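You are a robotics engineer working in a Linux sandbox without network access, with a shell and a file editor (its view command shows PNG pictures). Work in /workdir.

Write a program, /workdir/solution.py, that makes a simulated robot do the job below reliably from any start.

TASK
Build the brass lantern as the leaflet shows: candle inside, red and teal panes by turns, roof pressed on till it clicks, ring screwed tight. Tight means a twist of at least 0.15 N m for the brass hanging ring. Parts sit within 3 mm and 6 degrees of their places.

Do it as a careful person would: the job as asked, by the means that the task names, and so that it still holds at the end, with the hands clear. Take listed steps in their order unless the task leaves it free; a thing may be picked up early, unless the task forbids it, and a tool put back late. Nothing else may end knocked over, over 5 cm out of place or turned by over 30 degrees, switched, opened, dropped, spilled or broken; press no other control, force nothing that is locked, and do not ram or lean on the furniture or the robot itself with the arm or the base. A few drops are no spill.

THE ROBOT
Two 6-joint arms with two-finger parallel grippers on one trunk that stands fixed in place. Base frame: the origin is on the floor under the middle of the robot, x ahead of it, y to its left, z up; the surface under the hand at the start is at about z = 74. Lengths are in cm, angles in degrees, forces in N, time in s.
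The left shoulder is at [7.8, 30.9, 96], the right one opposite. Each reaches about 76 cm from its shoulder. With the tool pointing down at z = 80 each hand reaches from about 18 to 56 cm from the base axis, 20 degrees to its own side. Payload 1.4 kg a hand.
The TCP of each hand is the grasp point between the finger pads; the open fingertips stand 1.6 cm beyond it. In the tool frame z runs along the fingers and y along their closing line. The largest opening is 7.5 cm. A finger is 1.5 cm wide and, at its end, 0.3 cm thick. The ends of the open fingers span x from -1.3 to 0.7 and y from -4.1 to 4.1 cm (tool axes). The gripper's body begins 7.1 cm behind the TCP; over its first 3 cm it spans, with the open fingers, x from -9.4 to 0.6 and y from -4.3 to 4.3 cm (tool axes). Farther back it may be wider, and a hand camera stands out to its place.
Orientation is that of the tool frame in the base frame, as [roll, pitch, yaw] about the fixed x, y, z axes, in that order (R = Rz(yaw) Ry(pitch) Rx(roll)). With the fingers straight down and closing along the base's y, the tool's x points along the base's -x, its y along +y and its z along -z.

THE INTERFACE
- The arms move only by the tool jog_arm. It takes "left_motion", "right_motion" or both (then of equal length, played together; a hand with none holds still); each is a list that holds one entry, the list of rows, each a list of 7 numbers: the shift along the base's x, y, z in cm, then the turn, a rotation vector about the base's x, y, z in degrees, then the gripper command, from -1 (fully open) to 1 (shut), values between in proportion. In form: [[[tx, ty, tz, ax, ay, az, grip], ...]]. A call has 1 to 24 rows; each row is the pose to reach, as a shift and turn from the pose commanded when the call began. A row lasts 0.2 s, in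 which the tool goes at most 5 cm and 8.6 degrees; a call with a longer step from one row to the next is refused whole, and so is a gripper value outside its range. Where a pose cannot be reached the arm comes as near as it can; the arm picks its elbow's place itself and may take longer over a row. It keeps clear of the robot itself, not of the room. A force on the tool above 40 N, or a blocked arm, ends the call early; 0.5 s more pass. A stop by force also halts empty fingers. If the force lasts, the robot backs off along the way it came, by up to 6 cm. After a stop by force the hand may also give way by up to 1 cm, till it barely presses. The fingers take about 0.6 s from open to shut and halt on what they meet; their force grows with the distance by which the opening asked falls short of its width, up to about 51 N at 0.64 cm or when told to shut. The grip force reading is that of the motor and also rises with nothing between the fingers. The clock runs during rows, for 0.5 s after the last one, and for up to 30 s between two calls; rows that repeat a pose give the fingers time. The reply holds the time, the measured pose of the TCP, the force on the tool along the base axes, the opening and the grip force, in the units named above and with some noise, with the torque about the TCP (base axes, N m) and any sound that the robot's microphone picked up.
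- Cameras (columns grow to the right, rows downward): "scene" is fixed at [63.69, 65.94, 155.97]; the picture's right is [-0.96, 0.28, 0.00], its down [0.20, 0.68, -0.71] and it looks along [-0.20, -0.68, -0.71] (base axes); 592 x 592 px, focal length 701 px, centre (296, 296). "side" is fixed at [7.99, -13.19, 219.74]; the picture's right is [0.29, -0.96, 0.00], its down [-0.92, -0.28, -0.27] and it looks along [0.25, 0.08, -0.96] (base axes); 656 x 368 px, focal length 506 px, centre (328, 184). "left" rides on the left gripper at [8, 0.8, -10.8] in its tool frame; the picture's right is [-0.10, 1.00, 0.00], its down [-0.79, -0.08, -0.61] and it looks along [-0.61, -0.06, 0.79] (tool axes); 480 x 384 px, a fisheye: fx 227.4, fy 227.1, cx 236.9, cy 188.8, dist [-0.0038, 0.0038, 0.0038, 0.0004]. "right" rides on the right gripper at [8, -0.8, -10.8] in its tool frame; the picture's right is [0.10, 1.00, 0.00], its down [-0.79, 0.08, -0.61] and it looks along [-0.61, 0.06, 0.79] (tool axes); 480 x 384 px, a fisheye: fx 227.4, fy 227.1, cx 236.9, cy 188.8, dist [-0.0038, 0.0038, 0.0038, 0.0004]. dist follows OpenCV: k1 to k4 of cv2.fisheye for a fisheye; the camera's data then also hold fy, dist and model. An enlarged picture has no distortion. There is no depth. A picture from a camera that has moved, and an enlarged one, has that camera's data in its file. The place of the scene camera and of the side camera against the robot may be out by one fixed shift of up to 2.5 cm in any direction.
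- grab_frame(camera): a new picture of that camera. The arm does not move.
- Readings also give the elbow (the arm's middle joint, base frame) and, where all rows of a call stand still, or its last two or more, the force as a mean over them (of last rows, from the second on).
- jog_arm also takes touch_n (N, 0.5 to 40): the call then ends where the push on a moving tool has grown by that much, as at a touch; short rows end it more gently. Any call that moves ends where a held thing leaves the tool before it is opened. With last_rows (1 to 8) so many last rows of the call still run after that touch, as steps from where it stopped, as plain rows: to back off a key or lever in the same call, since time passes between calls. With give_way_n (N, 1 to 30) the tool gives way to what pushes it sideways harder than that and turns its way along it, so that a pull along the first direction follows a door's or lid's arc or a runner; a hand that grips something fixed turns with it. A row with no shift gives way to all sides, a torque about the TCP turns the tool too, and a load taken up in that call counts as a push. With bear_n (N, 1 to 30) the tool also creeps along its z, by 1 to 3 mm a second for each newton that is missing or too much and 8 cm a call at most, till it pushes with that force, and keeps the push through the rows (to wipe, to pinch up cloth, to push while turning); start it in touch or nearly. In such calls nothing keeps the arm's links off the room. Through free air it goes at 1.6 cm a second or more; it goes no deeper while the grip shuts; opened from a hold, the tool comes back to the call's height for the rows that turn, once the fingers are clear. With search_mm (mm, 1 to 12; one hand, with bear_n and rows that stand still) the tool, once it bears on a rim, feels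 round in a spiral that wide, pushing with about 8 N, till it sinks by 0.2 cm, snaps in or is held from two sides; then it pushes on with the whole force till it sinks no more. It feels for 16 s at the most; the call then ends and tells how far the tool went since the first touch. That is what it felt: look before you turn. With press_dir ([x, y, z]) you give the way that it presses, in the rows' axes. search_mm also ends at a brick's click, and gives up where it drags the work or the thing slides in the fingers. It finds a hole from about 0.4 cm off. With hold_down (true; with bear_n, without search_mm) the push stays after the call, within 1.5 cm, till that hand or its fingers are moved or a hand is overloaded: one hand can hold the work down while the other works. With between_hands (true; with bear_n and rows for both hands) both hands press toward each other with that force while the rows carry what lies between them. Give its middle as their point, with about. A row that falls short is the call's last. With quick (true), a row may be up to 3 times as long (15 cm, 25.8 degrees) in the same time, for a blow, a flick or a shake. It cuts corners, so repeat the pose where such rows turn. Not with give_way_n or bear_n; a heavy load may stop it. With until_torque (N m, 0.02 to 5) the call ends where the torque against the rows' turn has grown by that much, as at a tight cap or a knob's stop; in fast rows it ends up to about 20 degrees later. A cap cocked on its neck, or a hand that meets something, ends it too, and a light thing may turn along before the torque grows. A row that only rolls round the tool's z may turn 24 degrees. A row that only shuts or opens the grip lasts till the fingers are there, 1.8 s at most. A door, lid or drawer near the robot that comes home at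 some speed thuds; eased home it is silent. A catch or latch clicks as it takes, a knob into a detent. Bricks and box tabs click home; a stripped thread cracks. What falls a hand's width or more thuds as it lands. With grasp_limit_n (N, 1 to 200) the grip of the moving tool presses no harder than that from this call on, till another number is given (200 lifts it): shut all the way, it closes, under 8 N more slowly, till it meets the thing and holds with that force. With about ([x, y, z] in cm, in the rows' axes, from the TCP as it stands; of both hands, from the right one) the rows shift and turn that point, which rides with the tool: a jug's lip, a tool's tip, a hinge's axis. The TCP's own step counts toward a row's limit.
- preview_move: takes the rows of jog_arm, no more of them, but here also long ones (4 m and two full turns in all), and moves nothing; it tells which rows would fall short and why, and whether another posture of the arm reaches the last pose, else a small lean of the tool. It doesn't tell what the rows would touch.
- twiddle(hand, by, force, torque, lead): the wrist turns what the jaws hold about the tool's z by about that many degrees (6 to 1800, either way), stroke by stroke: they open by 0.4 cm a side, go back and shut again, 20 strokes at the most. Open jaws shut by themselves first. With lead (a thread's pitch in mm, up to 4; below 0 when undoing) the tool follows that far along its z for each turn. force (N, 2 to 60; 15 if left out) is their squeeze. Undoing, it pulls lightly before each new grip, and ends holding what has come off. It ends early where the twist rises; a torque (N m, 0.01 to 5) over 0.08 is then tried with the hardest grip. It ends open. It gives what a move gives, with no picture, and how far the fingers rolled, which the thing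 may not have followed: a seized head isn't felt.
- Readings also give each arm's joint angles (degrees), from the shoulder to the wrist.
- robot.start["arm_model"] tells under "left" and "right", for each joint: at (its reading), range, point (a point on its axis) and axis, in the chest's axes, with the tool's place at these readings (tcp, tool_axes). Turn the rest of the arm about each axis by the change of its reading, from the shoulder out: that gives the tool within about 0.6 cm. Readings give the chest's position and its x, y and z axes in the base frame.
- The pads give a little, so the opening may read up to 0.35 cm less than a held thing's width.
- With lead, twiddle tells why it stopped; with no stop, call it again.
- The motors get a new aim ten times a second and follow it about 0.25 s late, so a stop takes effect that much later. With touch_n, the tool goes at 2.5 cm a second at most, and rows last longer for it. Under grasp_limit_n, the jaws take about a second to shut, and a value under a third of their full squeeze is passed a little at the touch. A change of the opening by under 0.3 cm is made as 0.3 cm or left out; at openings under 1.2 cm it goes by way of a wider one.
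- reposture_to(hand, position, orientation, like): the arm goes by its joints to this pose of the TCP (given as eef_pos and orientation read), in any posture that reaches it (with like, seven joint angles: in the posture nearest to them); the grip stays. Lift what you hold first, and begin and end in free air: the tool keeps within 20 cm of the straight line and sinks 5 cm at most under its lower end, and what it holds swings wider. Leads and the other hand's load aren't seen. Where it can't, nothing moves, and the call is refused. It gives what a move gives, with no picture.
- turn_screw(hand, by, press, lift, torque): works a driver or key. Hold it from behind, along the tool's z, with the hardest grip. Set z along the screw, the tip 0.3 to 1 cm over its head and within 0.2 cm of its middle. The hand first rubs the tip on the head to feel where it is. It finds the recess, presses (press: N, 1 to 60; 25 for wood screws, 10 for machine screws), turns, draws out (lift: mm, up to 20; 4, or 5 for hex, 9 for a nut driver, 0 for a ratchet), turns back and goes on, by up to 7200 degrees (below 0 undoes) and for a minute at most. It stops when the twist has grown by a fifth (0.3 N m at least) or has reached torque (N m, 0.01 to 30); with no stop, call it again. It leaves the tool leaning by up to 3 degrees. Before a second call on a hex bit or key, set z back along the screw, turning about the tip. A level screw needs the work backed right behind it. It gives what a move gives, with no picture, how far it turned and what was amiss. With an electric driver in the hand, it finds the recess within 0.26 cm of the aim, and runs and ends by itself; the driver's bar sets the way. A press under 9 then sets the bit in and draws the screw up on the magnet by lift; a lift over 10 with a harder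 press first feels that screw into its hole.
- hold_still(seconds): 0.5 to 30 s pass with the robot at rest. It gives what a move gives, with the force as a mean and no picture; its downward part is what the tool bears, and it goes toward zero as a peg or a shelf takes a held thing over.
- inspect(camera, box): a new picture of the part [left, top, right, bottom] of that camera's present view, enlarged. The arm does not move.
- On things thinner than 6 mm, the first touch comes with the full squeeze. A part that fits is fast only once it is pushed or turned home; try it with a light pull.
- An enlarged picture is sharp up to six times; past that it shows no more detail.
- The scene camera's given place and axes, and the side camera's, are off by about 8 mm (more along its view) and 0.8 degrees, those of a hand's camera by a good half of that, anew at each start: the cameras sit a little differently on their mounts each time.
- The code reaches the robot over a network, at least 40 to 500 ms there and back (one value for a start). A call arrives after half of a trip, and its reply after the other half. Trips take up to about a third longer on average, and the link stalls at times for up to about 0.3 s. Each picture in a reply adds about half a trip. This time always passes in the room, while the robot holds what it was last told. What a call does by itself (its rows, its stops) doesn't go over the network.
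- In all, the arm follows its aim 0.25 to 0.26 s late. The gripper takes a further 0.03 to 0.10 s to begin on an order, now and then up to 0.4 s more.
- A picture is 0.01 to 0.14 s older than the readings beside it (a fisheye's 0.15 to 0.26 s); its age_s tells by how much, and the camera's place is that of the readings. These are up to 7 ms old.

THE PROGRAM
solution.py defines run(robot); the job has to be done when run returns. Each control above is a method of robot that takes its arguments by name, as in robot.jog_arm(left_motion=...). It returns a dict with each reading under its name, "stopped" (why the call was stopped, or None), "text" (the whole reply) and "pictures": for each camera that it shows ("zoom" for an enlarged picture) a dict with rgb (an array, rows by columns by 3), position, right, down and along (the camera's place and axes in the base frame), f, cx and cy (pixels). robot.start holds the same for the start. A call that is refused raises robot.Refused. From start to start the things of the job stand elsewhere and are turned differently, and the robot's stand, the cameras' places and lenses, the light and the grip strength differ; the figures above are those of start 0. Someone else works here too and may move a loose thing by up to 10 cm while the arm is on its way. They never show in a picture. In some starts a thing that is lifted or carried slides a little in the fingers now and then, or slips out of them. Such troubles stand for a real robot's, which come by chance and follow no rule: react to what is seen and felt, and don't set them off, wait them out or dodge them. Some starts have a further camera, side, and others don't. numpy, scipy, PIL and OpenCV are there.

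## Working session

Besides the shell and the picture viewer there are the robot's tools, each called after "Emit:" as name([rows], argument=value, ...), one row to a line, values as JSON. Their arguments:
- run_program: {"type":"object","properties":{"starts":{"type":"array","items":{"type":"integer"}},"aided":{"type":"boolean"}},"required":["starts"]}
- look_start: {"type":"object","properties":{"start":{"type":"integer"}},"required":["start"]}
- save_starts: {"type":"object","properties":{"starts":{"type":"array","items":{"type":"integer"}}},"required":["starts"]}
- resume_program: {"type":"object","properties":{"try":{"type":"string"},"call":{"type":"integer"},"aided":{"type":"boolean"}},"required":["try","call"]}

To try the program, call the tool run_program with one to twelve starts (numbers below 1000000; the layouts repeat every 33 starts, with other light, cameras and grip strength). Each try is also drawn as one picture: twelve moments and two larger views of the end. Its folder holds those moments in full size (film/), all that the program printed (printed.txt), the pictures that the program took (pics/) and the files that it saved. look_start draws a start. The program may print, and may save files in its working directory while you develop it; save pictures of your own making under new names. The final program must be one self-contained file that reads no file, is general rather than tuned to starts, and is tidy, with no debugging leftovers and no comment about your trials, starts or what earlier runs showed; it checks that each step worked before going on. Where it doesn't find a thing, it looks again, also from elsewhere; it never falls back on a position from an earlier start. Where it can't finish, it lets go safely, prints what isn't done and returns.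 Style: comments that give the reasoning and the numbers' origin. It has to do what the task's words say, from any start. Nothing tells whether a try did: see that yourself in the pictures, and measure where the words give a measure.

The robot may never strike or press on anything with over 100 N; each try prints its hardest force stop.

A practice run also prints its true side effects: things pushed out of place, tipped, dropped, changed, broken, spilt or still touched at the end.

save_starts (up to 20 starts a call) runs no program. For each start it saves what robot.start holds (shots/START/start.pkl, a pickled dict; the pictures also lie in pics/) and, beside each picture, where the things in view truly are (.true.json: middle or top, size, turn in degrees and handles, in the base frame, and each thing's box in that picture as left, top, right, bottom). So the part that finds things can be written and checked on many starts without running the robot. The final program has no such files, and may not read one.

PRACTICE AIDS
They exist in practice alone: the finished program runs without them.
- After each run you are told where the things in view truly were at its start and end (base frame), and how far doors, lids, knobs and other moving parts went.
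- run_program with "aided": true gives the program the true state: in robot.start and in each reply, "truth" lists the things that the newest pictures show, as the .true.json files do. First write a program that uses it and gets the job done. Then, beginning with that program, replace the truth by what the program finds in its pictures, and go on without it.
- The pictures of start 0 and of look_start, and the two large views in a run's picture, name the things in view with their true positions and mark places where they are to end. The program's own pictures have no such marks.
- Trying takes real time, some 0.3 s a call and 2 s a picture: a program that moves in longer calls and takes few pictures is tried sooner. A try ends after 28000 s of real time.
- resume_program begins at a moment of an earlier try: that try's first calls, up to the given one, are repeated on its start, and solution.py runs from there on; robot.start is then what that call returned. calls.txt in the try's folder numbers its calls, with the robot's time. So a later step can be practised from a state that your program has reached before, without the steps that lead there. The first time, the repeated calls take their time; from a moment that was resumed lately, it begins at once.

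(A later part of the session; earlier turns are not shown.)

```bash
cd /workdir && cat src/3_vision.py src/4_world.py
```

```text
# ------------------------------------------------------------------------------------------------------ vision

def camera_pose(picture):
    axes = np.c_[picture["right"], picture["down"], picture["along"]]
    return pose(picture["position"], Rotation.from_matrix(axes).as_matrix())


def paints(rgb):
    """How much each white-balanced pixel looks like each paint (0 to 1), by its hue, saturation and brightness."""
    hsv = cv2.cvtColor(np.ascontiguousarray(rgb, np.float32), cv2.COLOR_RGB2HSV)
    h, s, v = (hsv[..., 0] + 90) % 360 - 90, hsv[..., 1], hsv[..., 2]
    lit = ramp(v, 8, 20)
    glare = 0.2 * ramp(v, 190, 230)  # pales the brass
    return np.stack([ramp(s + glare, 0.35, 0.55) * ramp(h, 15, 26) * ramp(h - 100 * glare, 75, 62) * lit,
                     ramp(s, 0.25, 0.42) * ramp(h, 18, 10) * ramp(h, -45, -28) * lit,
                     ramp(s, 0.12, 0.3) * ramp(h, 80, 120) * ramp(h, 225, 200) * lit,
                     ramp(s, 0.05, 0.11) * ramp(s, 0.42, 0.3) * ramp(h, 10, 22) * ramp(h, 75, 60) * ramp(v, 45, 65),
                     ramp(s, 0.22, 0.35) * ramp(h, 14, 21) * ramp(h, 48, 40) * lit,
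                     ramp(s, 0.45, 0.3) * ramp(v, 85, 60),
                     ramp(s, 0.1, 0.24) * ramp(h, 20, 10) * ramp(h, -45, -28) * lit], -1)


def sample(image, where):
    where = where.astype(np.float32)
    return cv2.remap(image, where[..., 0], where[..., 1], cv2.INTER_LINEAR, borderMode=cv2.BORDER_REPLICATE)


def hidden(points, triangles):
    """Which points (camera coordinates) lie more than 0.6 mm behind one of the triangles."""
    corners = triangles.transpose(0, 2, 1)
    solve = inv(corners[np.abs(np.linalg.det(corners)) > 1e-7]).astype(np.float32)
    limit = (1 + 0.06 / norm(points, axis=1)).astype(np.float32)
    behind = np.zeros(len(points), bool)
    for i in range(0, len(solve), 128):
        a, b, c = (solve[i:i + 128, j] @ points.T.astype(np.float32) for j in range(3))
        behind |= ((np.minimum(np.minimum(a, b), c) >= 0) & (a + b + c > limit)).any(0)
    return behind


class View:
    """A picture, and the fitting of shapes to it. Poses are in the camera's frame."""

    def __init__(self, camera, picture, white):
        self.camera, self.rgb, self.read_pose = camera, picture["rgb"], camera_pose(picture)
        self.focal = np.array([picture["f"], picture.get("fy", picture["f"])])
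        self.centre = np.array([picture["cx"], picture["cy"]]) - 0.5
        self.lens = [*picture["dist"][::-1], 1] if picture.get("model") == "fisheye" else None
        self.size = np.array(self.rgb.shape[1::-1])
        image = self.rgb.astype(np.float32) / np.float32(white)
        self.soft = cv2.GaussianBlur(image, (0, 0), 0.9)
        self.level = cv2.GaussianBlur(image.mean(2), (0, 0), 6) + 25
        self.gradients = [cv2.Scharr(self.soft, -1, 1, 0) / 32, cv2.Scharr(self.soft, -1, 0, 1) / 32]
        self.paints = paints(self.soft)
        self.blockers = np.zeros((0, 3, 3))

    def pixels(self, points):
        if self.lens is None:
            return points[..., :2] / np.maximum(points[..., 2:], 1e-3) * self.focal + self.centre
        t = np.arctan2(norm(points[..., :2], axis=-1, keepdims=True), points[..., 2:])
        return unit(points[..., :2]) * t * np.polyval(self.lens, t * t) * self.focal + self.centre

    def rays(self, pixels):
        """For pictures without distortion."""
        x = (pixels - self.centre) / self.focal
        return unit(np.concatenate([x, np.ones_like(x[..., :1])], -1))

    def shows(self, pixels, margin=3):
        return ((pixels > margin) & (pixels < self.size - 1 - margin)).all(-1)

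    def paint_at(self, pixels, paint):
        at = np.clip(np.rint(pixels), 0, self.size - 1).astype(int)
        return self.paints[at[..., 1], at[..., 0], paint]

    def outline(self, shape, T, step, creases=False):
        """Points every step pixels along the edges that should show; outer ones have the background beside them."""
        facing = np.einsum("ejk,ek->ej", shape.normals, unit(inv(T)[:3, 3] - shape.ends.mean(1)))
        rim = facing[:, 0] * facing[:, 1] < 0
        sharp = (facing.min(1) > 0) & ((shape.normals[:, 0] * shape.normals[:, 1]).sum(1) < 0.85)
        edge = np.flatnonzero(rim | (sharp & creases))
        ends = unit(apply(T, shape.ends[edge]))
        lengths = norm(ends[:, 0] - ends[:, 1], axis=1) * self.focal[0] / step
        marks = np.r_[0, np.cumsum(lengths)]
        at = np.arange(0.5, marks[-1])
        i = np.searchsorted(marks, at) - 1
        t, edge = ((at - marks[i]) / lengths[i])[:, None], edge[i]
        points = shape.ends[edge, 0] * (1 - t) + shape.ends[edge, 1] * t
        seen, own = apply(T, points), apply(T, shape.triangles)
        pixels = self.pixels(seen)
        keep = self.shows(pixels) & (seen[:, 2] > 1)
        keep[keep] = ~hidden(seen[keep], own)
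        whole = keep.sum() + 0.6 * (~self.shows(pixels)).sum()
        keep[keep] = ~hidden(seen[keep], self.blockers)
        points, pixels, edge = points[keep], pixels[keep], edge[keep]

        def direction(v):
            return self.pixels(apply(T, points + 0.01 * unit(v))) - pixels

        normals = unit(direction(shape.ends[edge, 1] - shape.ends[edge, 0]))[:, ::-1] * [1, -1]
        outward = direction((shape.normals[edge] * np.abs(facing[edge, ::-1, None])).sum(1))
        normals[(outward * normals).sum(1) < 0] *= -1
        outer = rim[edge]
        outer[outer] = ~hidden(self.rays(pixels[outer] + 2.5 * normals[outer]) * 1000, own)
        return SimpleNamespace(points=points, pixels=pixels, normals=normals, outer=outer, paint=shape.paint[edge],
                               visible=len(points) / max(whole, 1), scale=self.focal[0] / norm(seen, axis=1).mean())

    def edges_near(self, line, reach):
        """Along each point's normal: where the picture has edges, and how much each looks like the one sought."""
        def strength(g):
            grey = g.mean(-1, keepdims=True)
            return np.sqrt(grey[..., 0] ** 2 + ((g - grey) ** 2).sum(-1))

        t = np.arange(-reach - 1, reach + 2)
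        n = line.normals[:, None]
        along = n[..., ::-1] * [1, -1]
        at = line.pixels[:, None] + n * t[:, None]
        gx, gy = (sum(sample(g, at + k * along) for k in (-2, 0, 2)) / 3 for g in self.gradients)
        across = strength(gx * n[..., :1] + gy * n[..., 1:])
        aslant = strength(gx * along[..., :1] + gy * along[..., 1:])[:, 1:-1]
        a, b, c, at = across[:, :-2], across[:, 1:-1], across[:, 2:], at[:, 1:-1]
        peak = (b > a) & (b >= c) & self.shows(at, 1)
        where = t[1:-1] + np.where(peak, 0.5 * (a - c) / np.minimum(a - 2 * b + c, -1e-6), 0)
        contrast = (b / sample(self.level, at) / 0.012) ** 3  # grain stays under 1.2 % a pixel
        weight = peak * contrast / (1 + contrast) * ramp(aslant / (b + 1e-6), 0.7, 0.3)
        # Glossy rims mirror the table, so the paint is also looked for up to 3 mm farther in.
        beyond, near, *deep = (self.paint_at(at + k * n, line.paint[:, None]) for k in (3, -3, -7, -0.3 * line.scale))
        border = (0.06 + 0.94 * np.maximum(near, 0.6 * np.maximum(*deep))) * (1 - 0.8 * beyond)
        return where, weight * np.where(line.outer[:, None], border, 0.25)

    def refine(self, shape, T, spread, blurs, prior=None):
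        """Pulls the shape onto the edges, with ever less blur (pixels). spread says how far off prior may be.

        Gives the pose, its information matrix, the share of the outline in view and how much of that found an edge.
        """
        prior = T if prior is None else prior
        stiffness = np.diag(1 / np.square(spread))
        for blur in blurs:
            line = self.outline(shape, T, 7 if blur > 1 else 5, creases=blur <= 2)
            if line.outer.sum() < 12:
                return SimpleNamespace(T=T, info=np.zeros((6, 6)), visible=0.0, quality=0.0, score=0.0)
            where, weight = self.edges_near(line, int(3 * blur + 2))
            for _ in range(5):
                now, *moved = (((self.pixels(apply(T, line.points + d)) - line.pixels) * line.normals).sum(1)
                               for d in np.r_[np.zeros((1, 3)), np.eye(3) * 1e-3])
                slope = (np.array(moved) - now).T * 1e3
                J = np.c_[slope, np.radians(np.cross(line.points, slope))]
                gap = where - now[:, None]
                pull = weight * np.exp(-0.5 * (gap / blur) ** 2)
                total = pull.sum(1) + 1e-9
                trust = total / (total + 0.08)
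                W = trust / (2 * blur) ** 2  # neighbouring points err together, hence twice the blur
                info = J.T @ (J * W[:, None])
                push = J.T @ (W * (pull * gap).sum(1) / total) + stiffness @ offset(T, prior)
                T = nudge(T, np.linalg.solve(info + stiffness, push))
        return SimpleNamespace(T=T, info=info, visible=line.visible, quality=trust[line.outer].mean(),
                               score=(trust.mean() + trust[line.outer].mean()) / 2)

    def slide(self, shape, T, reach):
        """Shifts the outline by up to reach pixels to where it best encloses its paint. Gives score and pose."""
        line = self.outline(shape, T, 7)
        if line.outer.sum() < 8:
            return 0.0, T
        pixels, normals, paint = (a[line.outer] for a in (line.pixels, line.normals, line.paint))
        steps = 4 * np.arange(-(reach // 4), reach // 4 + 1)
        shifts = np.stack(np.meshgrid(steps, steps), -1).reshape(-1, 1, 2)
        score = (self.paint_at(pixels - 4 * normals + shifts, paint)
                 - 0.8 * self.paint_at(pixels + 4 * normals + shifts, paint)).mean(1)
        middle = pixels.mean(0)
        turn = np.cross(self.rays(middle), self.rays(middle + shifts[score.argmax(), 0]))
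        return score.max(), pose(R=rot(np.degrees(turn))) @ T

    def fit(self, shape, guesses, spread, reach):
        """The best fit from rough poses that may be reach (cm) off. Much blur catches more, but can lead astray."""
        blurs = (14, 9, 6, 4, 2, 1.4, 1, 0.7)
        reach = int(min(90, reach * self.focal[0] / norm(guesses[0][:3, 3])))
        slid = sorted((self.slide(shape, T, reach) for T in guesses), key=lambda s: -s[0])
        fits = [self.refine(shape, T, spread, blurs[1:]) for _, T in slid[:3]]
        if len(guesses) == 1:
            fits += [self.refine(shape, guesses[0], spread, blurs[first:]) for first in (0, 4)]
        return max(fits, key=lambda fit: fit.score)


def zoom_box(picture, points):
    """The box to ask of a camera so that the enlargement shows points (camera coordinates), or None."""
    size = np.array(picture["rgb"].shape[1::-1])
    focal, centre, fisheye = picture["f"], np.array([picture["cx"], picture["cy"]]), picture.get("model") == "fisheye"

    def to_pixels(x):
        r = norm(x, axis=-1, keepdims=True)
        return unit(x) * (np.arctan(r) if fisheye else r) * focal + centre

    def to_plane(pixels):
        r = norm(pixels - centre, axis=-1, keepdims=True) / focal
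        return unit(pixels - centre) * (np.tan(np.minimum(r, 1.3)) if fisheye else r)

    points = points[points[:, 2] > 0.45 * norm(points, axis=1)]
    flat = points[:, :2] / points[:, 2:]
    flat = flat[((to_pixels(flat) > 0) & (to_pixels(flat) < size)).all(1)]
    if len(flat) < 8:
        return None
    low, high = flat.min(0), flat.max(0)
    side = max((high - low).max(), size.max() / focal / 12)
    middle, half = to_pixels((low + high) / 2), 20.0
    # An enlargement is the square round the box's corners on the undistorted plane.
    for _ in range(12):
        box = np.clip([middle - half, middle + half], 0, size)
        corners = to_plane(np.array(list(itertools.product(*box.T))))
        middle = np.clip(middle + to_pixels((low + high) / 2) - to_pixels((corners.min(0) + corners.max(0)) / 2), 0, size)
        half *= np.sqrt(side / np.ptp(corners, axis=0).max())
    return np.rint(box).astype(int).ravel().tolist()


def table_tint(colours):
    """The commonest tint among colours, of which most are the grey table's: the camera's colour cast."""
    colours = colours[(colours.min(1) > 45) & (colours.max(1) < 245)].astype(float)
    if len(colours) < 30:
        return np.array([1.09, 1.0, 0.86])  # warm room light
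    tints = np.log(colours[:, [0, 2]] / colours[:, 1:2])
    tint = np.array([0.1, -0.15])
    for width in (0.15, 0.1, 0.05, 0.03, 0.03):
        weight = np.exp(-0.5 * ((tints - tint) ** 2).sum(1) / width ** 2) + 1e-30
        tint = weight @ tints / weight.sum()
    return np.exp([tint[0], 0, tint[1]])


def arc(radius, z, span, count=12):
    a = np.radians(np.linspace(-span, span, count))
    return np.c_[radius * np.cos(a), radius * np.sin(a), np.full(count, z)]


def lattice(xs, ys, zs):
    return np.array(list(itertools.product(xs, ys, zs)), float)


# Rough looks for wide pictures: a thing's paint, points on it and points just beside it (x toward the camera).
ROUGH = {
    "frame": (BRASS, np.r_[arc(6.2, FLOOR, 165), arc(3, FLOOR, 150, 6)], arc(10.2, 0, 100)),
    "roof": (BRASS, np.r_[arc(6.2, 1.2, 165), arc(2.5, 5, 150, 6)], arc(9.6, 0.5, 130)),
    "candle": (WAX, lattice([1.3], [-1.4, 0, 1.4], [1.2, 3, 4.5, 6.2]),
               np.r_[lattice([0], [-3.2, 3.2], [1, 3, 5, 6.5]), arc(3.4, 0, 40, 3), [[-3.2, 0, 7.5]]]),
    "bead": (RED, arc(1.1, 1.5, 160, 9), np.r_[arc(2.7, 0.6, 90, 6), arc(-2.6, 2.2, 60, 4)]),
    "ring": (BRASS, np.r_[arc(0.6, 0.9, 150, 6), [[0, 0, 4.7], [0, 0, 1.7]]],
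             np.r_[arc(2.4, 0.3, 90, 6), lattice([0], [-2.7, 2.7], [3.2, 4.7]), [[-1.5, 0, 6]]]),
    "rack": (WOOD, np.r_[arc(3.5, 0.8, 160, 9), arc(6.5, 0.8, 165)], arc(15, 0, 170, 18)),
}


def likely_places(view, C, name):
    """The spots on the table that look most like the thing in a wide picture taken from C, as (score, xy)."""
    paint, on, beside = ROUGH[name]
    large = name in ("frame", "roof", "rack")
    step = 1.2 if large else 0.6
    spots = lattice(np.arange(16, 84, step), np.arange(-70, 62, step), [TABLE])  # all that the arms can reach
    toward = unit((C[:3, 3] - spots) * [1, 1, 0])
    axes = np.stack([toward, np.cross([0, 0, 1], toward), np.broadcast_to([0, 0, 1.0], toward.shape)], 1)

    def share(points, unseen):
        pixels = view.pixels(apply(inv(C), spots[:, None] + points @ axes))
        likeness = view.paint_at(pixels, paint)
        if name in ("rack", "frame"):  # panes may stand in them
            likeness = 0.8 * likeness + view.paint_at(pixels, RED) + view.paint_at(pixels, TEAL)
        return np.where(view.shows(pixels), likeness, unseen).mean(1)

    score = share(on, 0) - share(beside, 0.5)
    score[score > 0.2] *= ~hidden(apply(inv(C), spots[score > 0.2] + on.mean(0) * [0, 0, 1]), view.blockers)
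    places = []
    while len(places) < 6 and score.max() > 0.25:
        near = norm(spots - spots[score.argmax()], axis=1) < (10 if large else 4)
        places.append((score.max(), spots[near & (score > score.max() - 0.05)].mean(0)[:2]))
        score[near] = 0
    return places


# ------------------------------------------------------------------------------------------------- calibration

# How far things may be off, one standard deviation each. A hand: its six joints' zeros, its camera's mount
# (shift, turn) and its shoulder's place. A fixed camera: shift and turn. After the robot's description.
HAND_DOUBT = [1.2, 0.8, 0.8, 4, 2, 2] + [0.45, 0.45, 0.7, 0.4, 0.4, 0.4] + [1.6, 0.6, 0.6]
FIXED_DOUBT = [1.5, 1.5, 2, 0.8, 0.8, 0.8]
SCATTER = np.diag(np.square([0.05] * 3 + [0.1] * 3))  # what play in the joints leaves of a calibrated camera's pose


def droop(q):
    """How far the links bend under their own weight beyond what the motors read (measured with the hand cameras)."""
    upper, fore, hand = np.sin(np.radians(np.cumsum(q[1:4]) - [0, FOREARM_CRANK, 0]))
    return np.array([0, 0.32 * upper + 0.19 * fore + 0.07 * hand, 0.19 * fore + 0.07 * hand, 0.46 * hand,
                     0.16 * np.cos(np.radians(q[4])), 0])


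def covariance(fit, is_round=False):
    """Of a fitted pose, as a nudge; a round thing's facets say nothing about its turn."""
    return inv(fit.info + 1e-3 * np.eye(6)) + np.diag([0, 0, 0, 0, 0, 1e6 * is_round])


class Survey:
    """Least squares over all sightings for the errors of arms and cameras and the places of things on the table."""

    def __init__(self, mounts):
        self.mounts = mounts  # nominal camera poses: in the tool's frame for the hands, else in the base frame
        self.doubt = {camera: np.array(HAND_DOUBT if camera in SIDE else FIXED_DOUBT) for camera in mounts}
        self.prior = {camera: 0 * doubt for camera, doubt in self.doubt.items()}
        self.value = dict(self.prior)
        self.current, self.sightings = {}, []

    def tool(self, hand, q, errors=None):
        """Where the tool truly is when the joints read q."""
        errors = self.value[hand] if errors is None else errors
        return pose(errors[12:]) @ forward(hand, q + errors[:6] + droop(q))

    def joints(self, hand, T):
        """The readings that truly put the tool at T, and the room left: cm of stretch, or a cm per 5 degrees."""
        errors = self.value[hand]
        true, stretch = inverse(hand, pose(-errors[12:]) @ T)
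        q = true - errors[:6]
        q = q - droop(q - droop(q))
        # The robot keeps a hand's camera ahead of its trunk, or above it and off the shoulder (found by previews).
        eye = apply(forward(hand, q), self.mounts[hand][:3, 3])
        body = max(2 * (eye[0] - 19.7), min(eye[2] - 92, norm((eye - shoulder(hand))[:2]) - 10.5))
        return q, min(stretch, body, np.minimum(q - JOINT_MIN, JOINT_MAX - q).min() / 5)

    def mount(self, hand, errors=None):
        return nudge(self.mounts[hand], (self.value[hand] if errors is None else errors)[6:12])

    def camera(self, camera, q, errors=None):
        if camera in SIDE:
            return self.tool(camera, q, errors) @ self.mount(camera, errors)
        return nudge(self.mounts[camera], self.value[camera] if errors is None else errors)

    def joints_in(self, view):
        return inverse(view.camera, view.read_pose @ inv(self.mounts[view.camera]))[0] if view.camera in SIDE else None

    def camera_of(self, view):
        return self.camera(view.camera, self.joints_in(view))

    def place(self, name):
        return standing(*self.value[self.current[name]])

    def put(self, name, T):
        """The thing may have moved: its earlier sightings now only serve the calibration."""
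        key = self.current[name] = (name, len(self.value))
        self.prior[key] = self.value[key] = np.array([T[0, 3], T[1, 3], yaw_of(T)])
        self.doubt[key] = np.array([5.0, 5, 20])

    def add(self, view, name, fit):
        """Takes in a sighting of a thing, or with no name of the camera's own fingers."""
        lever = carried(fit.T)
        spread = covariance(fit, PERIOD.get(name) == 0) + lever @ SCATTER @ lever.T
        self.sightings.append(SimpleNamespace(camera=view.camera, q=self.joints_in(view), key=self.current.get(name),
                                              T=fit.T, scale=inv(np.linalg.cholesky(spread)), J=None))
        for _ in range(3):
            self.improve()

    def miss(self, s, values):
        errors = values[:len(self.doubt[s.camera])]
        if s.key is None:
            return s.scale @ offset(s.T, inv(self.mount(s.camera, errors)))
        return s.scale @ offset(s.T, inv(self.camera(s.camera, s.q, errors)) @ standing(*values[-3:]))

    def improve(self):
        """One Gauss-Newton step. Once the errors are roughly known, sightings that disagree count for less."""
        stops = np.cumsum([len(v) for v in self.value.values()])
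        index = {key: np.arange(stop - len(v), stop) for (key, v), stop in zip(self.value.items(), stops)}
        x, prior, doubt = (np.concatenate([d[key] for key in index]) for d in (self.value, self.prior, self.doubt))
        A, b = np.diag(doubt ** -2.0), (prior - x) / doubt ** 2
        for s in self.sightings:
            i = np.r_[index[s.camera], index.get(s.key, [])].astype(int)
            miss = self.miss(s, x[i])
            settled = self.count(s.camera) > 6
            if s.J is None or not settled:
                s.J = np.array([self.miss(s, x[i] + d) - miss for d in 1e-3 * np.eye(len(i))]).T * 1e3
            weight = min(1.0, 5 / (norm(miss) + 1e-9)) if settled else 1.0
            A[np.ix_(i, i)] += weight * s.J.T @ s.J
            b[i] -= weight * s.J.T @ miss
        x = x + np.linalg.solve(A, b)
        self.value = {key: x[i] for key, i in index.items()}

    def count(self, camera):
        return sum(s.camera == camera and s.key is not None for s in self.sightings)
```

```bash
cd /workdir && cat src/5_arm.py src/6_bench.py
```

```text
# ------------------------------------------------------------------------------------------------------ motion

STIFFNESS = np.array([80.0, 80, 80, 10, 10, 10])  # N m per radian, from the joints' lag under a known push


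class Stopped(Trouble):
    """The robot ended a move early: it met something, or what it held left the fingers."""


def read_pose(reply, hand):
    return pose(reply[hand + "_eef_pos"],
                Rotation.from_euler("xyz", reply[hand + "_orientation"], degrees=True).as_matrix())


def hand_balls(opening):
    """Spheres (x, y, z, radius) in the tool's frame round camera, its bracket, wrist, fingers and palm."""
    y = opening / 2
    balls = [(8, 0, -10.8, 2.4), (3.5, 0, -12, 1.3), (-4.4, 0, -12, 3.6), (-4.4, 0, -19, 5.5)]
    for s in (-1, 1):
        balls += [(0, s * (y + 0.1), 0.8, 0.8), (-1.1, s * (y + 0.3), -1.5, 1.5), (-1, s * (y + 1.2), -4.5, 1.7),
                  (-4.5, s * (y + 1.2), -4.8, 1.7), (-1.2, s * 4, -7.8, 2), (-7.6, s * 4, -7.8, 2)]
    return np.array(balls, float)


def balls_at(balls, poses):
    return np.concatenate([np.c_[apply(T, balls[:, :3]), balls[:, 3]] for T in poses])


def least_gap(balls, cylinders):
    aside = norm(balls[:, None, :2] - cylinders[:, :2], axis=2) - cylinders[:, 2]
    above = balls[:, None, 2] - cylinders[:, 3]
    return (np.where((aside > 0) & (above > 0), np.hypot(aside, above), np.maximum(aside, above)) - balls[:, 3:]).min()


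class Arm:
    """One arm. Public poses are true ones; the survey converts them to what the motors must read."""

    def __init__(self, robot, hand, survey):
        self.robot, self.hand, self.survey = robot, hand, survey
        self.command = read_pose(robot.start, hand)
        self.grip = -1.0
        self.load = None  # what the fingers hold: its name, and its pose in the tool's frame
        self.heard = ""
        self.note(robot.start)

    def note(self, reply):
        self.q = inverse(self.hand, read_pose(reply, self.hand))[0]
        self.opening = reply[self.hand + "_opening"]
        self.force = np.array(reply[self.hand + "_force"])
        self.torque = np.array(reply[self.hand + "_ft_torque"])
        self.heard += reply["text"]

    def tool(self):
        return self.survey.tool(self.hand, self.q)

    def joints(self, T):
        q, room = self.survey.joints(self.hand, T)
        if room < -1:
            raise Trouble("a place is out of the %s arm's reach" % self.hand)
        return q

    def room(self, *poses):
        return min(self.survey.joints(self.hand, T)[1] for T in poses)

    def lag(self):
        """How far each joint trails its command: friction, load and whatever the tool presses on."""
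        return inverse(self.hand, self.command)[0] - self.q

    def yields(self, force, q=None):
        """How far the joints must be commanded ahead for the tool to press with force (N)."""
        q = self.q if q is None else q
        shifts = np.array([(forward(self.hand, q + d) - forward(self.hand, q))[:3, 3] for d in 0.01 * np.eye(6)])
        return np.degrees(np.degrees(shifts) @ force / STIFFNESS)  # cm per hundredth of a degree are m per degree

    def heading_to(self, T):
        return bearing(T[:3, 3] - shoulder(self.hand))

    def row(self, T):
        turn = rotvec(T[:3, :3] @ self.command[:3, :3].T)
        return [*map(float, T[:3, 3] - self.command[:3, 3]), *map(float, turn), self.grip]

    def can_follow(self, path):
        """Whether the robot would let the arm through a list of joint angles."""
        rows = [self.row(forward(self.hand, q)) for q in path[::-(len(path) // 24 + 1)][::-1]]
        return "fall short" not in self.robot.preview_move(**{self.hand + "_motion": [rows]})["text"]

    def play(self, path, pace=4.5, **options):
        """Commands a list of joint angles, a row each.

        Steps over a row's 5 cm and 8.6 degrees are split, and so are those over pace degrees at a joint: near full
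        stretch a small shift throws the elbow about.
        """
        poses, last = [], self.command
        for q in np.clip(path, JOINT_MIN, JOINT_MAX):
            step, swing = offset(last, forward(self.hand, q)), np.abs(q - inverse(self.hand, last)[0]).max()
            parts = int(max(norm(step[:3]) / 4.8, norm(step[3:]) / 8.0, swing / pace)) + 1
            poses += [nudge(last, step * k / parts) for k in range(1, parts + 1)]
            last = poses[-1]
        while poses:
            rows = []
            for row in map(self.row, poses[:24]):
                if rows and norm(np.subtract(row, rows[-1])[3:6]) > 8.5:
                    break
                rows.append(row)
            reply = self.robot.jog_arm(**{self.hand + "_motion": [rows]}, **options)
            self.note(reply)
            if reply["stopped"] or "out of reach" in reply["text"]:
                self.command = read_pose(reply, self.hand)
                raise Stopped(reply["stopped"] or "the %s arm fell short" % self.hand)
            self.command, poses = poses[len(rows) - 1], poses[len(rows):]

    def sweep(self, waypoints):
        """Through joint-space waypoints with an eased start and end."""
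        speed = 3.0 if self.load else 4.0  # cm a row at the most
        points = np.array([self.q + self.lag(), *waypoints])
        steps = [offset(forward(self.hand, a), forward(self.hand, b)) for a, b in zip(points, points[1:])]
        marks = np.cumsum([0] + [max(norm(d[:3]), norm(d[3:]) / 1.9, 0.01) for d in steps])
        eased = (1 - np.cos(np.linspace(0, np.pi, int(marks[-1] / speed * np.pi / 2) + 3)[1:])) / 2
        self.play([[np.interp(t * marks[-1], marks, joint) for joint in points.T] for t in [*eased, 1, 1]], pace=10)

    def follow(self, poses, lead=0.0, **options):
        """Through poses, a row each, with the joints commanded ahead by lead."""
        self.play([self.joints(T) + lead for T in poses], **options)

    def glide(self, T, speed=1.0, lead=None, rows=1):
        """In a straight line to T at speed (cm a row). The joints' present lag is kept, or fades into lead."""
        start, lag = self.tool(), self.lag()
        step, lead = offset(start, T), lag if lead is None else lead
        rows += int(max(norm(step[:3]), norm(step[3:]) / 4) / speed)
        shares = [k / rows for k in range(1, rows + 1)] + [1]
        self.play([self.joints(nudge(start, step * s)) + (1 - s) * lag + s * lead for s in shares])

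    def settle(self, T, within, point=(0, 0, 0), tries=5):
        """Adds what the soft joints fall short by until point (tool frame) is where pose T would have it."""
        for _ in range(tries):
            miss = (apply(T, point) - apply(self.tool(), point)) * [1, 1, 0.6]  # height matters less
            if norm(miss) < within and norm(offset(T, self.tool())[3:]) < 0.8:
                return
            lead = self.lag() - 0.2 * (self.joints(T) - self.q)
            self.follow([T, T], np.clip(lead, -4, 4))

    def descend(self, T, within):
        """Slowly down to T with open fingers, without pressing on if they land on something."""
        self.glide(up(0.15) @ T, 0.7)
        if norm(offset(T, self.tool())[:3]) > 1.1:
            raise Stopped("the %s hand met something" % self.hand)
        self.settle(T, within)

    def twist(self, point, angle, push, **options):
        """Turns the tool about the vertical through point, while it pushes down with push (N)."""
        angles = [*np.linspace(0, angle, int(abs(angle) / 4.2) + 2), angle]
        path = [self.joints(pose(point) @ spin(a) @ pose(-point) @ self.tool()) for a in angles]
        self.play([q + self.yields([0, 0, -push], q) for q in path], **options)

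    def open_to(self, width):
        grip = float(np.clip(1 - 2 * width / 7.5, -1, 1))
        if abs(grip - self.grip) > 0.1:
            self.grip = grip
            self.play([self.q + self.lag()])

    def shut(self, force):
        self.grip = 1.0
        with suppress(Stopped):  # a part that shifts as the pads meet it can pass for lost; the opening will tell
            self.play([self.q + self.lag()] * 3, grasp_limit_n=force)

    def holds(self, widths):
        """The pads give, so the opening reads a little less than the width."""
        return any(-0.45 < self.opening - width < 0.25 for width in widths)

    def let_go(self, by):
        """Eases any push first, so that the hand doesn't spring aside as the fingers open."""
        self.load = None
        with suppress(Stopped):
            self.glide(self.tool(), lead=0.0)
        self.open_to(self.opening + by)

    def balls(self):
        """Spheres (x, y, z, radius) in the tool's frame that enclose the hand and its load."""
        if not self.load:
            return hand_balls(self.opening)
        corners = apply(self.load.T, SHAPES[self.load.name].corners())
        hull = corners[ConvexHull(corners).vertices]
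        return np.r_[hand_balls(self.opening), [(*p, 0.3) for p in hull[::len(hull) // 40 + 1]]]


# ------------------------------------------------------------------------------------- looking and getting about

GOOD_FIT = 0.55  # a right fit finds 0.7 to 0.9 of its outline, a wrong one up to 0.4


def parking(hand, turn):
    """Drawn back and high, where the hand's camera overlooks its side of the table; turn is toward the middle."""
    heading = SIDE[hand] * turn
    return tool_at(shoulder(hand) + rot([0, 0, heading]) @ [25.5, 0, 9], heading, 22)


class Bench:
    """The two arms, the cameras and what is known about the things on the table."""

    def __init__(self, robot):
        self.robot = robot
        self.pictures = robot.start["pictures"]
        self.survey = Survey({camera: (inv(read_pose(robot.start, camera)) if camera in SIDE else np.eye(4))
                              @ camera_pose(picture) for camera, picture in self.pictures.items()})
        self.arms = {hand: Arm(robot, hand, self.survey) for hand in SIDE}
        self.white = {camera: table_tint(np.zeros((0, 3))) for camera in self.pictures}
        # What stands in or on a thing, as (name, pose in that thing's frame).
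        self.contents = {"frame": [], "rack": [(name, pose([x, y, 0.8])) for name, x in (("red pane", -5), ("teal pane", 5))
                                               for y in (-8, 0, 8)]}

    def other(self, arm):
        return self.arms["left" if arm.hand == "right" else "right"]

    def loaded(self):
        """The arm that holds a part, or None."""
        return next((arm for arm in self.arms.values() if arm.load), None)

    def place(self, name):
        return self.survey.place(name)

    def shape(self, name, without="ring"):
        """A thing with its contents. The ring is always left out, since its turn changes."""
        return sum((SHAPES[part].at(T) for part, T in self.contents.get(name, []) if part not in (without, "ring")),
                   SHAPES[name])

    # ---- getting about

    def obstacles(self, without=()):
        """Upright cylinders (x, y, radius, top) round all known things."""
        cylinders = [(0, 0, 1000, TABLE)]
        for name in set(self.survey.current) - set(without):
            for part, T in [(name, np.eye(4))] + self.contents.get(name, []):
                for x, y, radius, top in BULK[part]:
                    p = apply(self.place(name) @ T, [x, y, top])
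                    cylinders.append((p[0], p[1], radius, p[2]))
        return np.array(cylinders)

    def hands_apart(self, arm, poses):
        """The least gap between the hands, beyond the 4 cm or so on which the robot insists."""
        own, other = balls_at(arm.balls(), poses), balls_at(self.other(arm).balls(), [self.other(arm).tool()])
        return (norm(own[:, None, :3] - other[:, :3], axis=2) - own[:, 3:] - other[:, 3]).min() - 4

    def clearance(self, arm, poses):
        """The least gap between the hand, at any of poses, and the things or the table."""
        return least_gap(balls_at(arm.balls(), poses), self.obstacles())

    def grip_clearance(self, T, opening, name):
        """The gap between a hand at T and all things but the one it reaches for."""
        return least_gap(balls_at(hand_balls(opening), [T]), self.obstacles([name])[1:])

    def withdraw(self, arm):
        """Straight up until hand and load are clear of everything, or as far as the arm reaches."""
        here = arm.tool()
        rises = list(itertools.takewhile(lambda z: z == 0 or arm.room(up(z) @ here) > 0.2, range(14)))
        rise = next((z for z in rises if self.clearance(arm, [up(z) @ here]) > 1.5), rises[-1])
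        if rise:
            arm.glide(up(rise) @ here, 0.7)

    def reach(self, arm, T):
        """Goes to T, by way of raised and drawn-back poses where the direct way is tight. Says whether it could."""
        def detours(A):
            back = rot([0, 0, arm.heading_to(A)])[:, 0]
            poses = [pose([0, 0, z] - r * back) @ A for r in (0, 7, 15) for z in (0, 5, 11, 18, 26) if r or z]
            return [[]] + [[arm.joints(V)] for V in poses if arm.room(V) > 0.6]

        def length(way):
            return np.abs(np.diff([arm.q, *way], axis=0)[:, :4]).max(1).sum()

        self.withdraw(arm)
        wanted = min(3.0, self.clearance(arm, [arm.tool(), T]) - 0.15)
        apart = min(2.0, self.hands_apart(arm, [arm.tool()]) - 0.3)
        if self.hands_apart(arm, [T]) < apart:
            return False
        ways = [a + b + [arm.joints(T)] for a, b in itertools.product(detours(arm.tool()), detours(T))]
        gaps, previews = {}, 0
        for needed in (wanted, min(1.2, wanted - 0.5), min(0.3, wanted - 1)):
            for i, way in enumerate(sorted(ways, key=length)):
                path = [q for a, b in zip([arm.q, *way], way) for q in np.linspace(a, b, int(max(abs(b - a)) / 3) + 2)]
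                if i not in gaps:
                    poses = [self.survey.tool(arm.hand, q) for q in path]
                    gaps[i] = self.clearance(arm, poses) if self.hands_apart(arm, poses) >= apart else -np.inf
                if gaps[i] >= needed and previews < 8:
                    if arm.can_follow(path):
                        arm.sweep(way)
                        return True
                    gaps[i], previews = -np.inf, previews + 1
        return False

    def travel(self, arm, T):
        """Through free air to T; the other arm makes way if need be."""
        if arm.room(T) < 0:
            raise Trouble("a place is out of the %s arm's reach" % arm.hand)
        other = self.other(arm)
        if not (self.reach(arm, T) or self.reach(other, parking(other.hand, -30)) and self.reach(arm, T)):
            raise Trouble("the %s arm has no clear way" % arm.hand)

    def park(self, arm, turn=0):
        if norm(offset(parking(arm.hand, turn), arm.tool())) > 3:
            self.travel(arm, parking(arm.hand, turn))

    # ---- looking

    def wide(self, camera):
        """A whole picture; the table in it sets the camera's white balance."""
        picture = self.robot.grab_frame(camera=camera)["pictures"][camera]
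        view = View(camera, picture, self.white[camera])
        table = lattice(np.arange(36, 66), np.arange(-45, 45), [TABLE])
        pixels = view.pixels(apply(inv(self.survey.camera_of(view)), table))
        x, y = pixels[view.shows(pixels)].astype(int).T
        self.white[camera] = table_tint(cv2.blur(view.rgb, (3, 3))[y, x])
        return View(camera, picture, self.white[camera])

    def zoom(self, camera, points, margin):
        """An enlarged picture of points (base frame) and margin (cm) round them, or None if they are out of view."""
        C = self.survey.camera(camera, self.arms[camera].q if camera in SIDE else None)
        seen = apply(inv(C), points)[:, None] + margin * lattice([-1, 1], [-1, 1], [0])
        box = zoom_box(self.pictures[camera], seen.reshape(-1, 3))
        if box is None:
            return None
        return View(camera, self.robot.inspect(camera=camera, box=box)["pictures"]["zoom"], self.white[camera])

    def mask(self, view, subject):
        """Tells the view what may hide the subject: hands, what they hold and the larger things."""
        shapes = [self.shape(name, subject).at(self.place(name)) for name in self.survey.current
                  if name not in (subject, "bead", "ring")]
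        for arm in self.arms.values():
            T = self.survey.tool(arm.hand, self.survey.joints_in(view)) if arm.hand == view.camera else arm.tool()
            shapes.append((fingers_shape(arm.opening - 0.1) + PALM).at(T))
            if arm.load and arm.load.name != subject:
                shapes.append(SHAPES[arm.load.name].at(T @ arm.load.T))
        view.blockers = apply(inv(self.survey.camera_of(view)), np.concatenate([s.triangles for s in shapes]))

    def sight(self, camera, name, guess, lost=False):
        """Looks for a thing at about guess and, if it stands there, records it. Says whether it did."""
        shape = self.shape(name)
        rough = self.survey.count(camera) < (3 if camera in SIDE else 1)
        reach = (2.5 if lost else 1.0) + 1.0 * rough + 2.0 * (lost and name == "rack")
        view = self.zoom(camera, apply(guess, shape.corners()), reach)
        if view is None:
            return False
        self.mask(view, name)
        C = self.survey.camera_of(view)
        lean, sink = (4, 1.5) if rough else (0.5, 0.2)
        spread = [1.5, 1.5, sink, lean, lean, 10 if PERIOD[name] else 0.1]
        turns = np.arange(0, 360 if len(self.contents.get(name, [])) > 1 else PERIOD[name] or 1, 10) if lost else [0]
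        fit = view.fit(shape, [inv(C) @ guess @ spin(a) for a in turns], spread, reach)
        T = C @ fit.T
        if fit.visible < (0.55 if lost else 0.3):
            return False
        if fit.quality < GOOD_FIT or lean_of(T) > 3 * lean + 1.5 or abs(T[2, 3] - TABLE) > 3 * sink + 0.4:
            return False
        if lost or (not rough and (np.abs(offset(guess, T)[[0, 1, 5]]) > [0.25, 0.25, 1.5]).any()):
            self.survey.put(name, T)
        self.survey.add(view, name, fit)
        return True

    def confirm_place(self, name, arm):
        """Checks, first with that arm's camera, that a thing is still where it was."""
        was = self.place(name)
        cameras = sorted(self.pictures, key=lambda camera: (camera != arm.hand, camera not in SIDE))
        if not any(self.sight(camera, name, was) for camera in cameras) or norm(offset(was, self.place(name))[:3]) > 1.5:
            raise Trouble("the %s isn't where it was" % name)

    def locate(self, view, name, guess, spread, reach, turns=(0,)):
        """Fits a thing that may be reach (cm) from guess; spread is as for refine. None if it isn't there."""
        self.mask(view, name)
        T = inv(self.survey.camera_of(view)) @ guess
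        spread = np.array(spread) * [1, 1, 1, 1, 1, 1 if PERIOD[name] else 0.02]
        fit = view.fit(self.shape(name), [T @ spin(a) for a in turns], spread, reach)
        fit.info = fit.info + np.diag(1 / np.square(spread))
        dbg('   locate', view.camera, name, fit.quality, fit.visible, offset(T, fit.T))
        return fit if fit.quality > GOOD_FIT else None

    def spot(self, camera, name, guess, spread, reach, turns=(0,)):
        """Where a camera sees a part that should be near guess, in any pose, or None."""
        view = self.zoom(camera, apply(guess, SHAPES[name].corners()), reach)
        fit = view and self.locate(view, name, guess, spread, reach, turns)
        return fit and self.survey.camera_of(view) @ fit.T

    def find(self, name, views=None):
        """Searches the whole table: with every camera, then again with the free hands turned to other sides."""
        self.survey.current.pop(name, None)
        for turn in (None, 0, 25, -25, 45):
            if turn is not None:
                views = None
                for arm in self.arms.values():
                    self.park(arm, turn)
            views = views or [self.wide(camera) for camera in self.pictures]
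            for view in views:
                self.mask(view, name)
            spots = [(score, view.camera, xy) for view in views
                     for score, xy in likely_places(view, self.survey.camera_of(view), name)]
            taken = self.obstacles()[1:]
            spots = [s for s in spots if (norm(taken[:, :2] - s[2], axis=1) > taken[:, 2] - 0.5).all()]
            # A spot on which several cameras agree is no picture in the leaflet and nothing on the floor.
            spots.sort(key=lambda s, every=tuple(spots): -s[0] - sum(o[0] for o in every if norm(o[2] - s[2]) < 4))
            for _, camera, xy in spots[:8]:
                if self.sight(camera, name, standing(*xy), lost=True):
                    return
        raise Trouble("the %s is nowhere to be seen standing on the table" % name)

    def vantage(self, arm, target, distance, turn=0, tilt=25):
        """A clear pose from which the hand's camera sees target just beyond the fingertips, near the one asked."""
        options = []
        for more_turn, more_tilt, farther in itertools.product((0, -15, 15, -35, 35), (0, -10, 10, 20), (0, 5, 10, 18)):
            T = tool_at([0, 0, 0], bearing(target - shoulder(arm.hand)) + turn + more_turn, tilt + more_tilt)
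            sight_line = rot([22, 0, 0])[:, 2] * (distance + farther)
            T[:3, 3] = target - apply(T @ self.survey.mount(arm.hand), sight_line)
            options.append((abs(more_turn) / 15 + abs(more_tilt) / 10 + farther / 5, T))
        for _, T in sorted(options, key=lambda option: option[0]):
            if arm.room(T) > 1.5 and min(self.clearance(arm, [T]), self.hands_apart(arm, [T])) > 4:
                return T
        return None

    def visit(self, arm, name, distance=26, turn=0, tilt=25):
        """Goes to look at a thing from near by, and searches for it if it isn't there any more."""
        for _ in range(3):
            T = self.vantage(arm, apply(self.place(name), [0, 0, self.shape(name).corners()[:, 2].max() / 2]),
                             distance, turn, tilt)
            if T is not None:
                self.travel(arm, T)
            if self.sight(arm.hand, name, self.place(name)):
                return
            self.find(name)
            turn += 20
        raise Trouble("the %s can't be made out from near by" % name)

    def sight_fingers(self, arm):
        """Ties the hand's camera to its fingers."""
        shape = fingers_shape(arm.opening)
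        view = self.zoom(arm.hand, apply(arm.tool(), lattice([0], [-4, 0, 4], [-3, 1.5])), 0.8)
        fit = view.refine(shape, inv(self.survey.mount(arm.hand)), [0.5] * 3 + [0.4] * 3, (16, 12, 8, 5, 3, 2, 1, 1))
        if fit.quality > GOOD_FIT:
            self.survey.add(view, None, fit)

    def take_stock(self):
        """Finds the kit, and calibrates each arm by looking at the frame from five quite different postures."""
        for arm in self.arms.values():
            self.park(arm)
        views = [self.wide(camera) for camera in self.pictures]
        self.find("frame", views)
        for camera in self.pictures:
            self.sight(camera, "frame", self.place("frame"))
        for name in ("roof", "rack", "candle"):
            self.find(name, views)
        for arm in self.arms.values():
            arm.open_to(5.5)
            self.sight_fingers(arm)
            arm.open_to(7.5)
            for distance, turn, tilt in ((36, 0, 25), (30, -45, 12), (29, 0, 0), (30, 45, 12), (30, 20, 36)):
                self.visit(arm, "frame", distance, turn * SIDE[arm.hand], tilt)
            self.park(arm)
        views = [self.wide(camera) for camera in self.pictures]
        for name in ("bead", "ring"):
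            self.find(name, views)
        feet = [apply(self.place(name), SHAPES[name].corners())[:, :2] for name in self.survey.current]
        self.table = ConvexHull(np.concatenate(feet)).equations  # between the things there is table for sure
```

```bash
cd /workdir && cat src/7_plan.py src/8_rescue.py
```

```text
# ---------------------------------------------------------------------------------------------------- planning

def hold(height, pad, period, tilts, opening, widths, force, approach):
    """How a part is held.

    The point of its axis at height goes to pad (x and z in the tool's frame), and the same grip fits every period
    degrees round it. Tool tilts are listed best first: more tilt reaches farther, but lowers the hand's camera.
    The hand comes down from approach above with the given opening, and squeezes with force (N).
    """
    return SimpleNamespace(**locals())


PANE_HOLD = hold(7.7, (0.1, 1.2), 180, (35, 30, 40, 25, 20, 45, 15, 10, 5, 0), 7.0, [PANE_WIDTH], 30, 4)
HOLD = {"candle": hold(5.4, (-0.1, 0.7), 15, (20, 25, 15, 30, 10, 35, 0, 40), 7.0, [4.4], 35, 6),
        "red pane": PANE_HOLD, "teal pane": PANE_HOLD,
        "roof": hold(7.0, (-0.2, 0.4), 60, (25, 30, 20, 35, 40, 10, 45, 50, 55, 60, 0), 6.0, [2.6], 50, 6.5),
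        "bead": hold(1.2, (0.0, 0.75), 15, (30, 35, 25, 40, 45, 20, 15, 5), 6.0, [3.35], 30, 4),
        "ring": hold(3.2, (-0.35, 0.25), 90, (35, 40, 30, 45, 25, 50, 15, 5), 6.0, [0.7, 3.7], 35, 5)}
ROOF_SEAT = 10.57  # height of the roof's rim in the frame once it has clicked
BEAD_SEAT = ROOF_SEAT + NECK_TOP
RING_SEAT = BEAD_SEAT + BEAD_HEIGHT


def grip(name, tilt):
    """The tool's pose in the part's frame."""
    how = HOLD[name]
    return tool_at([0, 0, how.height], 0, tilt) @ pose([-how.pad[0], 0, -how.pad[1]])


def leaflet():
    """The steps: part, seat in the frame, height at which it enters, turns that fit the seat, and usual hand."""
    steps = [("candle", spin(30) @ up(FLOOR), POST_TOP, 60, "right")]  # at these turns the fingers pass the posts
    steps += [("teal pane" if k % 2 else "red pane", spin(30 + 60 * k) @ pose([PANE_RADIUS, 0, FLOOR]), POST_TOP, 180, "left")
              for k in (0, 2, 4, 1, 3, 5)]
    steps += [("roof", up(ROOF_SEAT), POST_TOP, 60, "right"),
              ("bead", up(BEAD_SEAT), ROOF_SEAT + STUD_TOP, 15, "right"),
              ("ring", up(RING_SEAT), ROOF_SEAT + STUD_TOP, 15, "right")]
    return [SimpleNamespace(name=name, seat=seat, depth=mouth - seat[2, 3], period=period, hand=hand,
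                            placed=False, fast=name not in ("roof", "ring"))
            for name, seat, mouth, period, hand in steps]


def facing(arm, P, period, count=1):
    """The count turns of P, by multiples of period, whose x points most nearly away from the arm's shoulder."""
    away = arm.heading_to(P) - yaw_of(P)
    return [P @ spin(a) for a in sorted(range(0, 360, period), key=lambda a: abs(wrap(a - away)))[:count]]


class Planner(Bench):
    """Chooses grips, and keeps the frame where the arms can work on it."""

    def __init__(self, robot):
        super().__init__(robot)
        self.todo = leaflet()

    def source(self, step):
        """Where the step's part waits. Panes leave the rack in the order of their steps."""
        if "pane" not in step.name:
            return self.place(step.name)
        waiting = [id(s) for s in self.todo if "pane" in s.name]
        return self.place("rack") @ self.contents["rack"][waiting.index(id(step)) - len(waiting)][1]

    def pick_options(self, arm, step):
        """For each tilt at which the arm can take the part: the cost, and the part's pose turned to suit the grip."""
        how, options = HOLD[step.name], {}
        for P, tilt in itertools.product(facing(arm, self.source(step), how.period, 11), how.tilts):
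            T = P @ grip(step.name, tilt)
            room = arm.room(T, up(how.approach) @ T)
            if room > 0.3:
                gap = self.grip_clearance(T, how.opening, "rack" if "pane" in step.name else step.name)
                cost = abs(wrap(yaw_of(P) - arm.heading_to(P))) / 40 + 4 * max(0, 1.5 - room) + 4 * max(0, 1.5 - gap)
                if gap > 0 and cost < options.get(tilt, [np.inf])[0]:
                    options[tilt] = (cost, P)
        return options

    def seat_room(self, arm, step, F, tilt):
        """The arm's room over the seat with the frame at F; the ring must also be turned there."""
        G = grip(step.name, tilt)
        turns = (-35, 35) if step.name == "ring" else (0,)
        return max(arm.room(*[P @ up(z) @ spin(a) @ G for a in turns for z in (0, step.depth + 2)])
                   for P in facing(arm, F @ step.seat, step.period))

    def choose_grip(self, step):
        """The arm, the part's pose and the tool's pose in it that reach both part and seat most comfortably."""
        options = []
        for arm in self.arms.values():
            for tilt, (cost, P) in self.pick_options(arm, step).items():
                room = self.seat_room(arm, step, self.place("frame"), tilt)
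                cost += 0.4 * HOLD[step.name].tilts.index(tilt) + 5 * (arm.hand != step.hand) + 4 * max(0, 2.5 - room)
                if room > 0.2:
                    options.append((cost, arm, P, grip(step.name, tilt)))
        if not options:
            raise Trouble("neither arm can carry the %s to its place" % step.name)
        return min(options, key=lambda option: option[0])[1:]

    def carriers(self, step):
        """Each arm that has the step's part or can take it, with the largest tilt of the tool worth counting on."""
        if step is self.todo[0] and self.loaded():
            return [(self.loaded(), 180 - lean_of(self.loaded().load.T))]
        most = 45 if "pane" in step.name or step.name == "ring" else 35
        tilts = {arm: self.pick_options(arm, step) for arm in self.arms.values()}
        return [(arm, min(max(tilts[arm]), most)) for arm in tilts if tilts[arm]]

    def free_spots(self):
        """Places on the table to which the frame can slide in a straight line."""
        here, things = self.place("frame")[:2, 3], self.obstacles(without=["frame"])[1:]

        def gaps(xy):
            return norm(things[:, :2] - np.linspace(here, xy, 20)[:, None], axis=2).min(0) - things[:, 2] - 8.3

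        spots = lattice(np.arange(34, 58, 1.5), np.arange(-15, 16, 1.5), [1])
        spots = spots[(spots @ self.table.T).max(1) < -2.5, :2]
        return [here] + [xy for xy in spots if (gaps(xy) > np.minimum(3.0, gaps(here) - 0.1)).all()]

    def arrange(self):
        """If the next step is out of reach, or on an empty frame any step, moves the frame to the best free spot."""
        carriers = [self.carriers(step) for step in self.todo]

        def shortfalls(F, spare_tilt):
            return np.array([min([max(0, 2 - self.seat_room(arm, step, F, tilt - spare_tilt)) + 0.4 * (arm.hand != step.hand)
                                  for arm, tilt in able] or [0]) for step, able in zip(self.todo, carriers)])

        def cost(T):
            weights = 1 + 6 * 0.5 ** np.arange(len(self.todo))  # later steps can have the frame moved again
            return weights @ shortfalls(T, 5) + 0.05 * norm(offset(F, T)[:3]) + 0.005 * abs(offset(F, T)[5])

        empty = not self.contents["frame"]
        for _ in range(4):
            F = self.place("frame")
            now = shortfalls(F, 0)[:None if empty else 1]
            dbg('short', now)
            if now.max() < 0.5:
                return
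            # The left arm, which brings the panes, does best with a slot square to it.
            goal = min((standing(*xy, yaw_of(F) + wrap(bearing(xy - shoulder("left")[:2]) + 30 - yaw_of(F), 60) + a)
                        for xy in self.free_spots() for a in ((0, 60) if empty else (0, 60, -60))), key=cost)
            dbg('goal', goal[:2, 3], yaw_of(goal), shortfalls(goal, 5))
            if (now < shortfalls(goal, 0)[:len(now)] + 0.4).all():
                return
            if empty:  # its six sides are alike, so they are just numbered anew
                F = F @ spin(offset(F, goal)[5] - wrap(offset(F, goal)[5], 60))
                self.survey.put("frame", F)
            if (np.abs(offset(F, goal)[[0, 1, 5]]) < [1.2, 1.2, 5]).all():
                return
            if not empty or shortfalls(F, 0).max() >= 0.5:
                self.slide_frame(goal)

    def slide_frame(self, goal):
        """Takes the frame by a post and slides it over the table, as far toward goal as one grip allows."""
        F, free, options = self.place("frame"), [arm for arm in self.arms.values() if not arm.load], []
        for arm, post, side, tilt, share in itertools.product(free, range(0, 360, 60), (-90, 90),
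                                                              (25, 35, 45, 55, 65), (1, 0.7, 0.4)):
            G = spin(post) @ tool_at([6.5, 0, POST_TOP - 1.1], side, tilt) @ pose([0.1, 0, -0.7])
            end = nudge(F, offset(F, goal) * share)
            room = arm.room(up(4) @ F @ G, F @ G, end @ G, up(4) @ end @ G)
            if room > 0.8 and min(self.grip_clearance(T @ G, 4, "frame") for T in (F, end)) > 1.5:
                options.append((tilt / 20 - min(room, 2.5) - 10 * share, arm, G, end))
        if not options:
            raise Trouble("the frame is out of reach")
        _, arm, G, end = min(options, key=lambda option: option[0])
        self.park(self.other(arm))
        arm.open_to(4)
        self.travel(arm, up(4) @ F @ G)
        self.confirm_place("frame", arm)
        arm.descend(self.place("frame") @ G, 0.2)
        arm.shut(45)
        dbg('post', arm.hand, arm.opening, end[:2, 3], yaw_of(end))
        if not 1.1 < arm.opening < 2.0:  # a post is 1.6 cm thick
            raise Trouble("the frame's post wasn't gripped")
        arm.glide(end @ G, 0.6)
        arm.settle(end @ G, 0.25, tries=2)
        self.survey.put("frame", arm.tool() @ inv(G))
        arm.let_go(2.5)
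        arm.glide(up(4) @ arm.tool())
        self.visit(arm, "frame")
        self.park(arm)


# ------------------------------------------------------------------------------------- picking up and setting down

LYING = {"roof": 124, "ring": 102}  # lean of a part that lies on its side, if not 90: from the outline of its shape
STUD_HOLD = hold(9.0, (0.0, 0.7), 15, (), 3.5, [0.8], 50, 5)  # the neck of a lying roof is hard to get at
HUE = {"red pane": RED, "bead": RED, "teal pane": TEAL, "candle": WAX}  # all else looks more or less like brass


def likely_poses(view, blob, name, count=5):
    """The poses, in the camera's frame, in which the part's convex outline is most like that of a blob of pixels."""
    shape = SHAPES[name]
    corners = shape.ends[shape.paint == shape.paint[0]].reshape(-1, 3)
    middle = (corners.min(0) + corners.max(0)) / 2
    corners = corners[ConvexHull(corners).vertices] - middle
    # An outline is described by how far it extends in 24 directions, seen along the ray to the blob.
    ray = view.rays(blob.mean(0))
    across = unit(np.cross([0, 1, 0], ray))
    axes = np.c_[across, np.cross(ray, across), ray]
    ways = arc(1, 0, 172.5, 24)[:, :2]
    seen = view.rays(blob) @ axes
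    extent = (seen[:, :2] / seen[:, 2:] @ ways.T).max(0)
    turns = Rotation.from_euler("ZYZ", lattice(range(0, 360, 10), range(5, 180, 10), range(0, PERIOD[name] or 1, 15)),
                                degrees=True).as_matrix()
    options = []
    for R in turns:
        terms = np.c_[(corners @ R[:2].T @ ways.T).max(0), ways]
        (scale, x, y), miss = np.linalg.lstsq(terms, extent, rcond=None)[:2]
        options.append((miss.sum(), pose(axes @ [x, y, 1] / scale, axes @ R) @ pose(-middle)))
    poses = []
    for _, T in sorted(options, key=lambda option: option[0]):
        placed = apply(T, corners) - apply(T, middle)
        if all(norm(placed[:, None] - other, axis=2).min(1).max() > 0.12 * np.ptp(corners) for _, other in poses):
            poses.append((T, placed))
        if len(poses) == count:
            break
    return [T for T, _ in poses]
```

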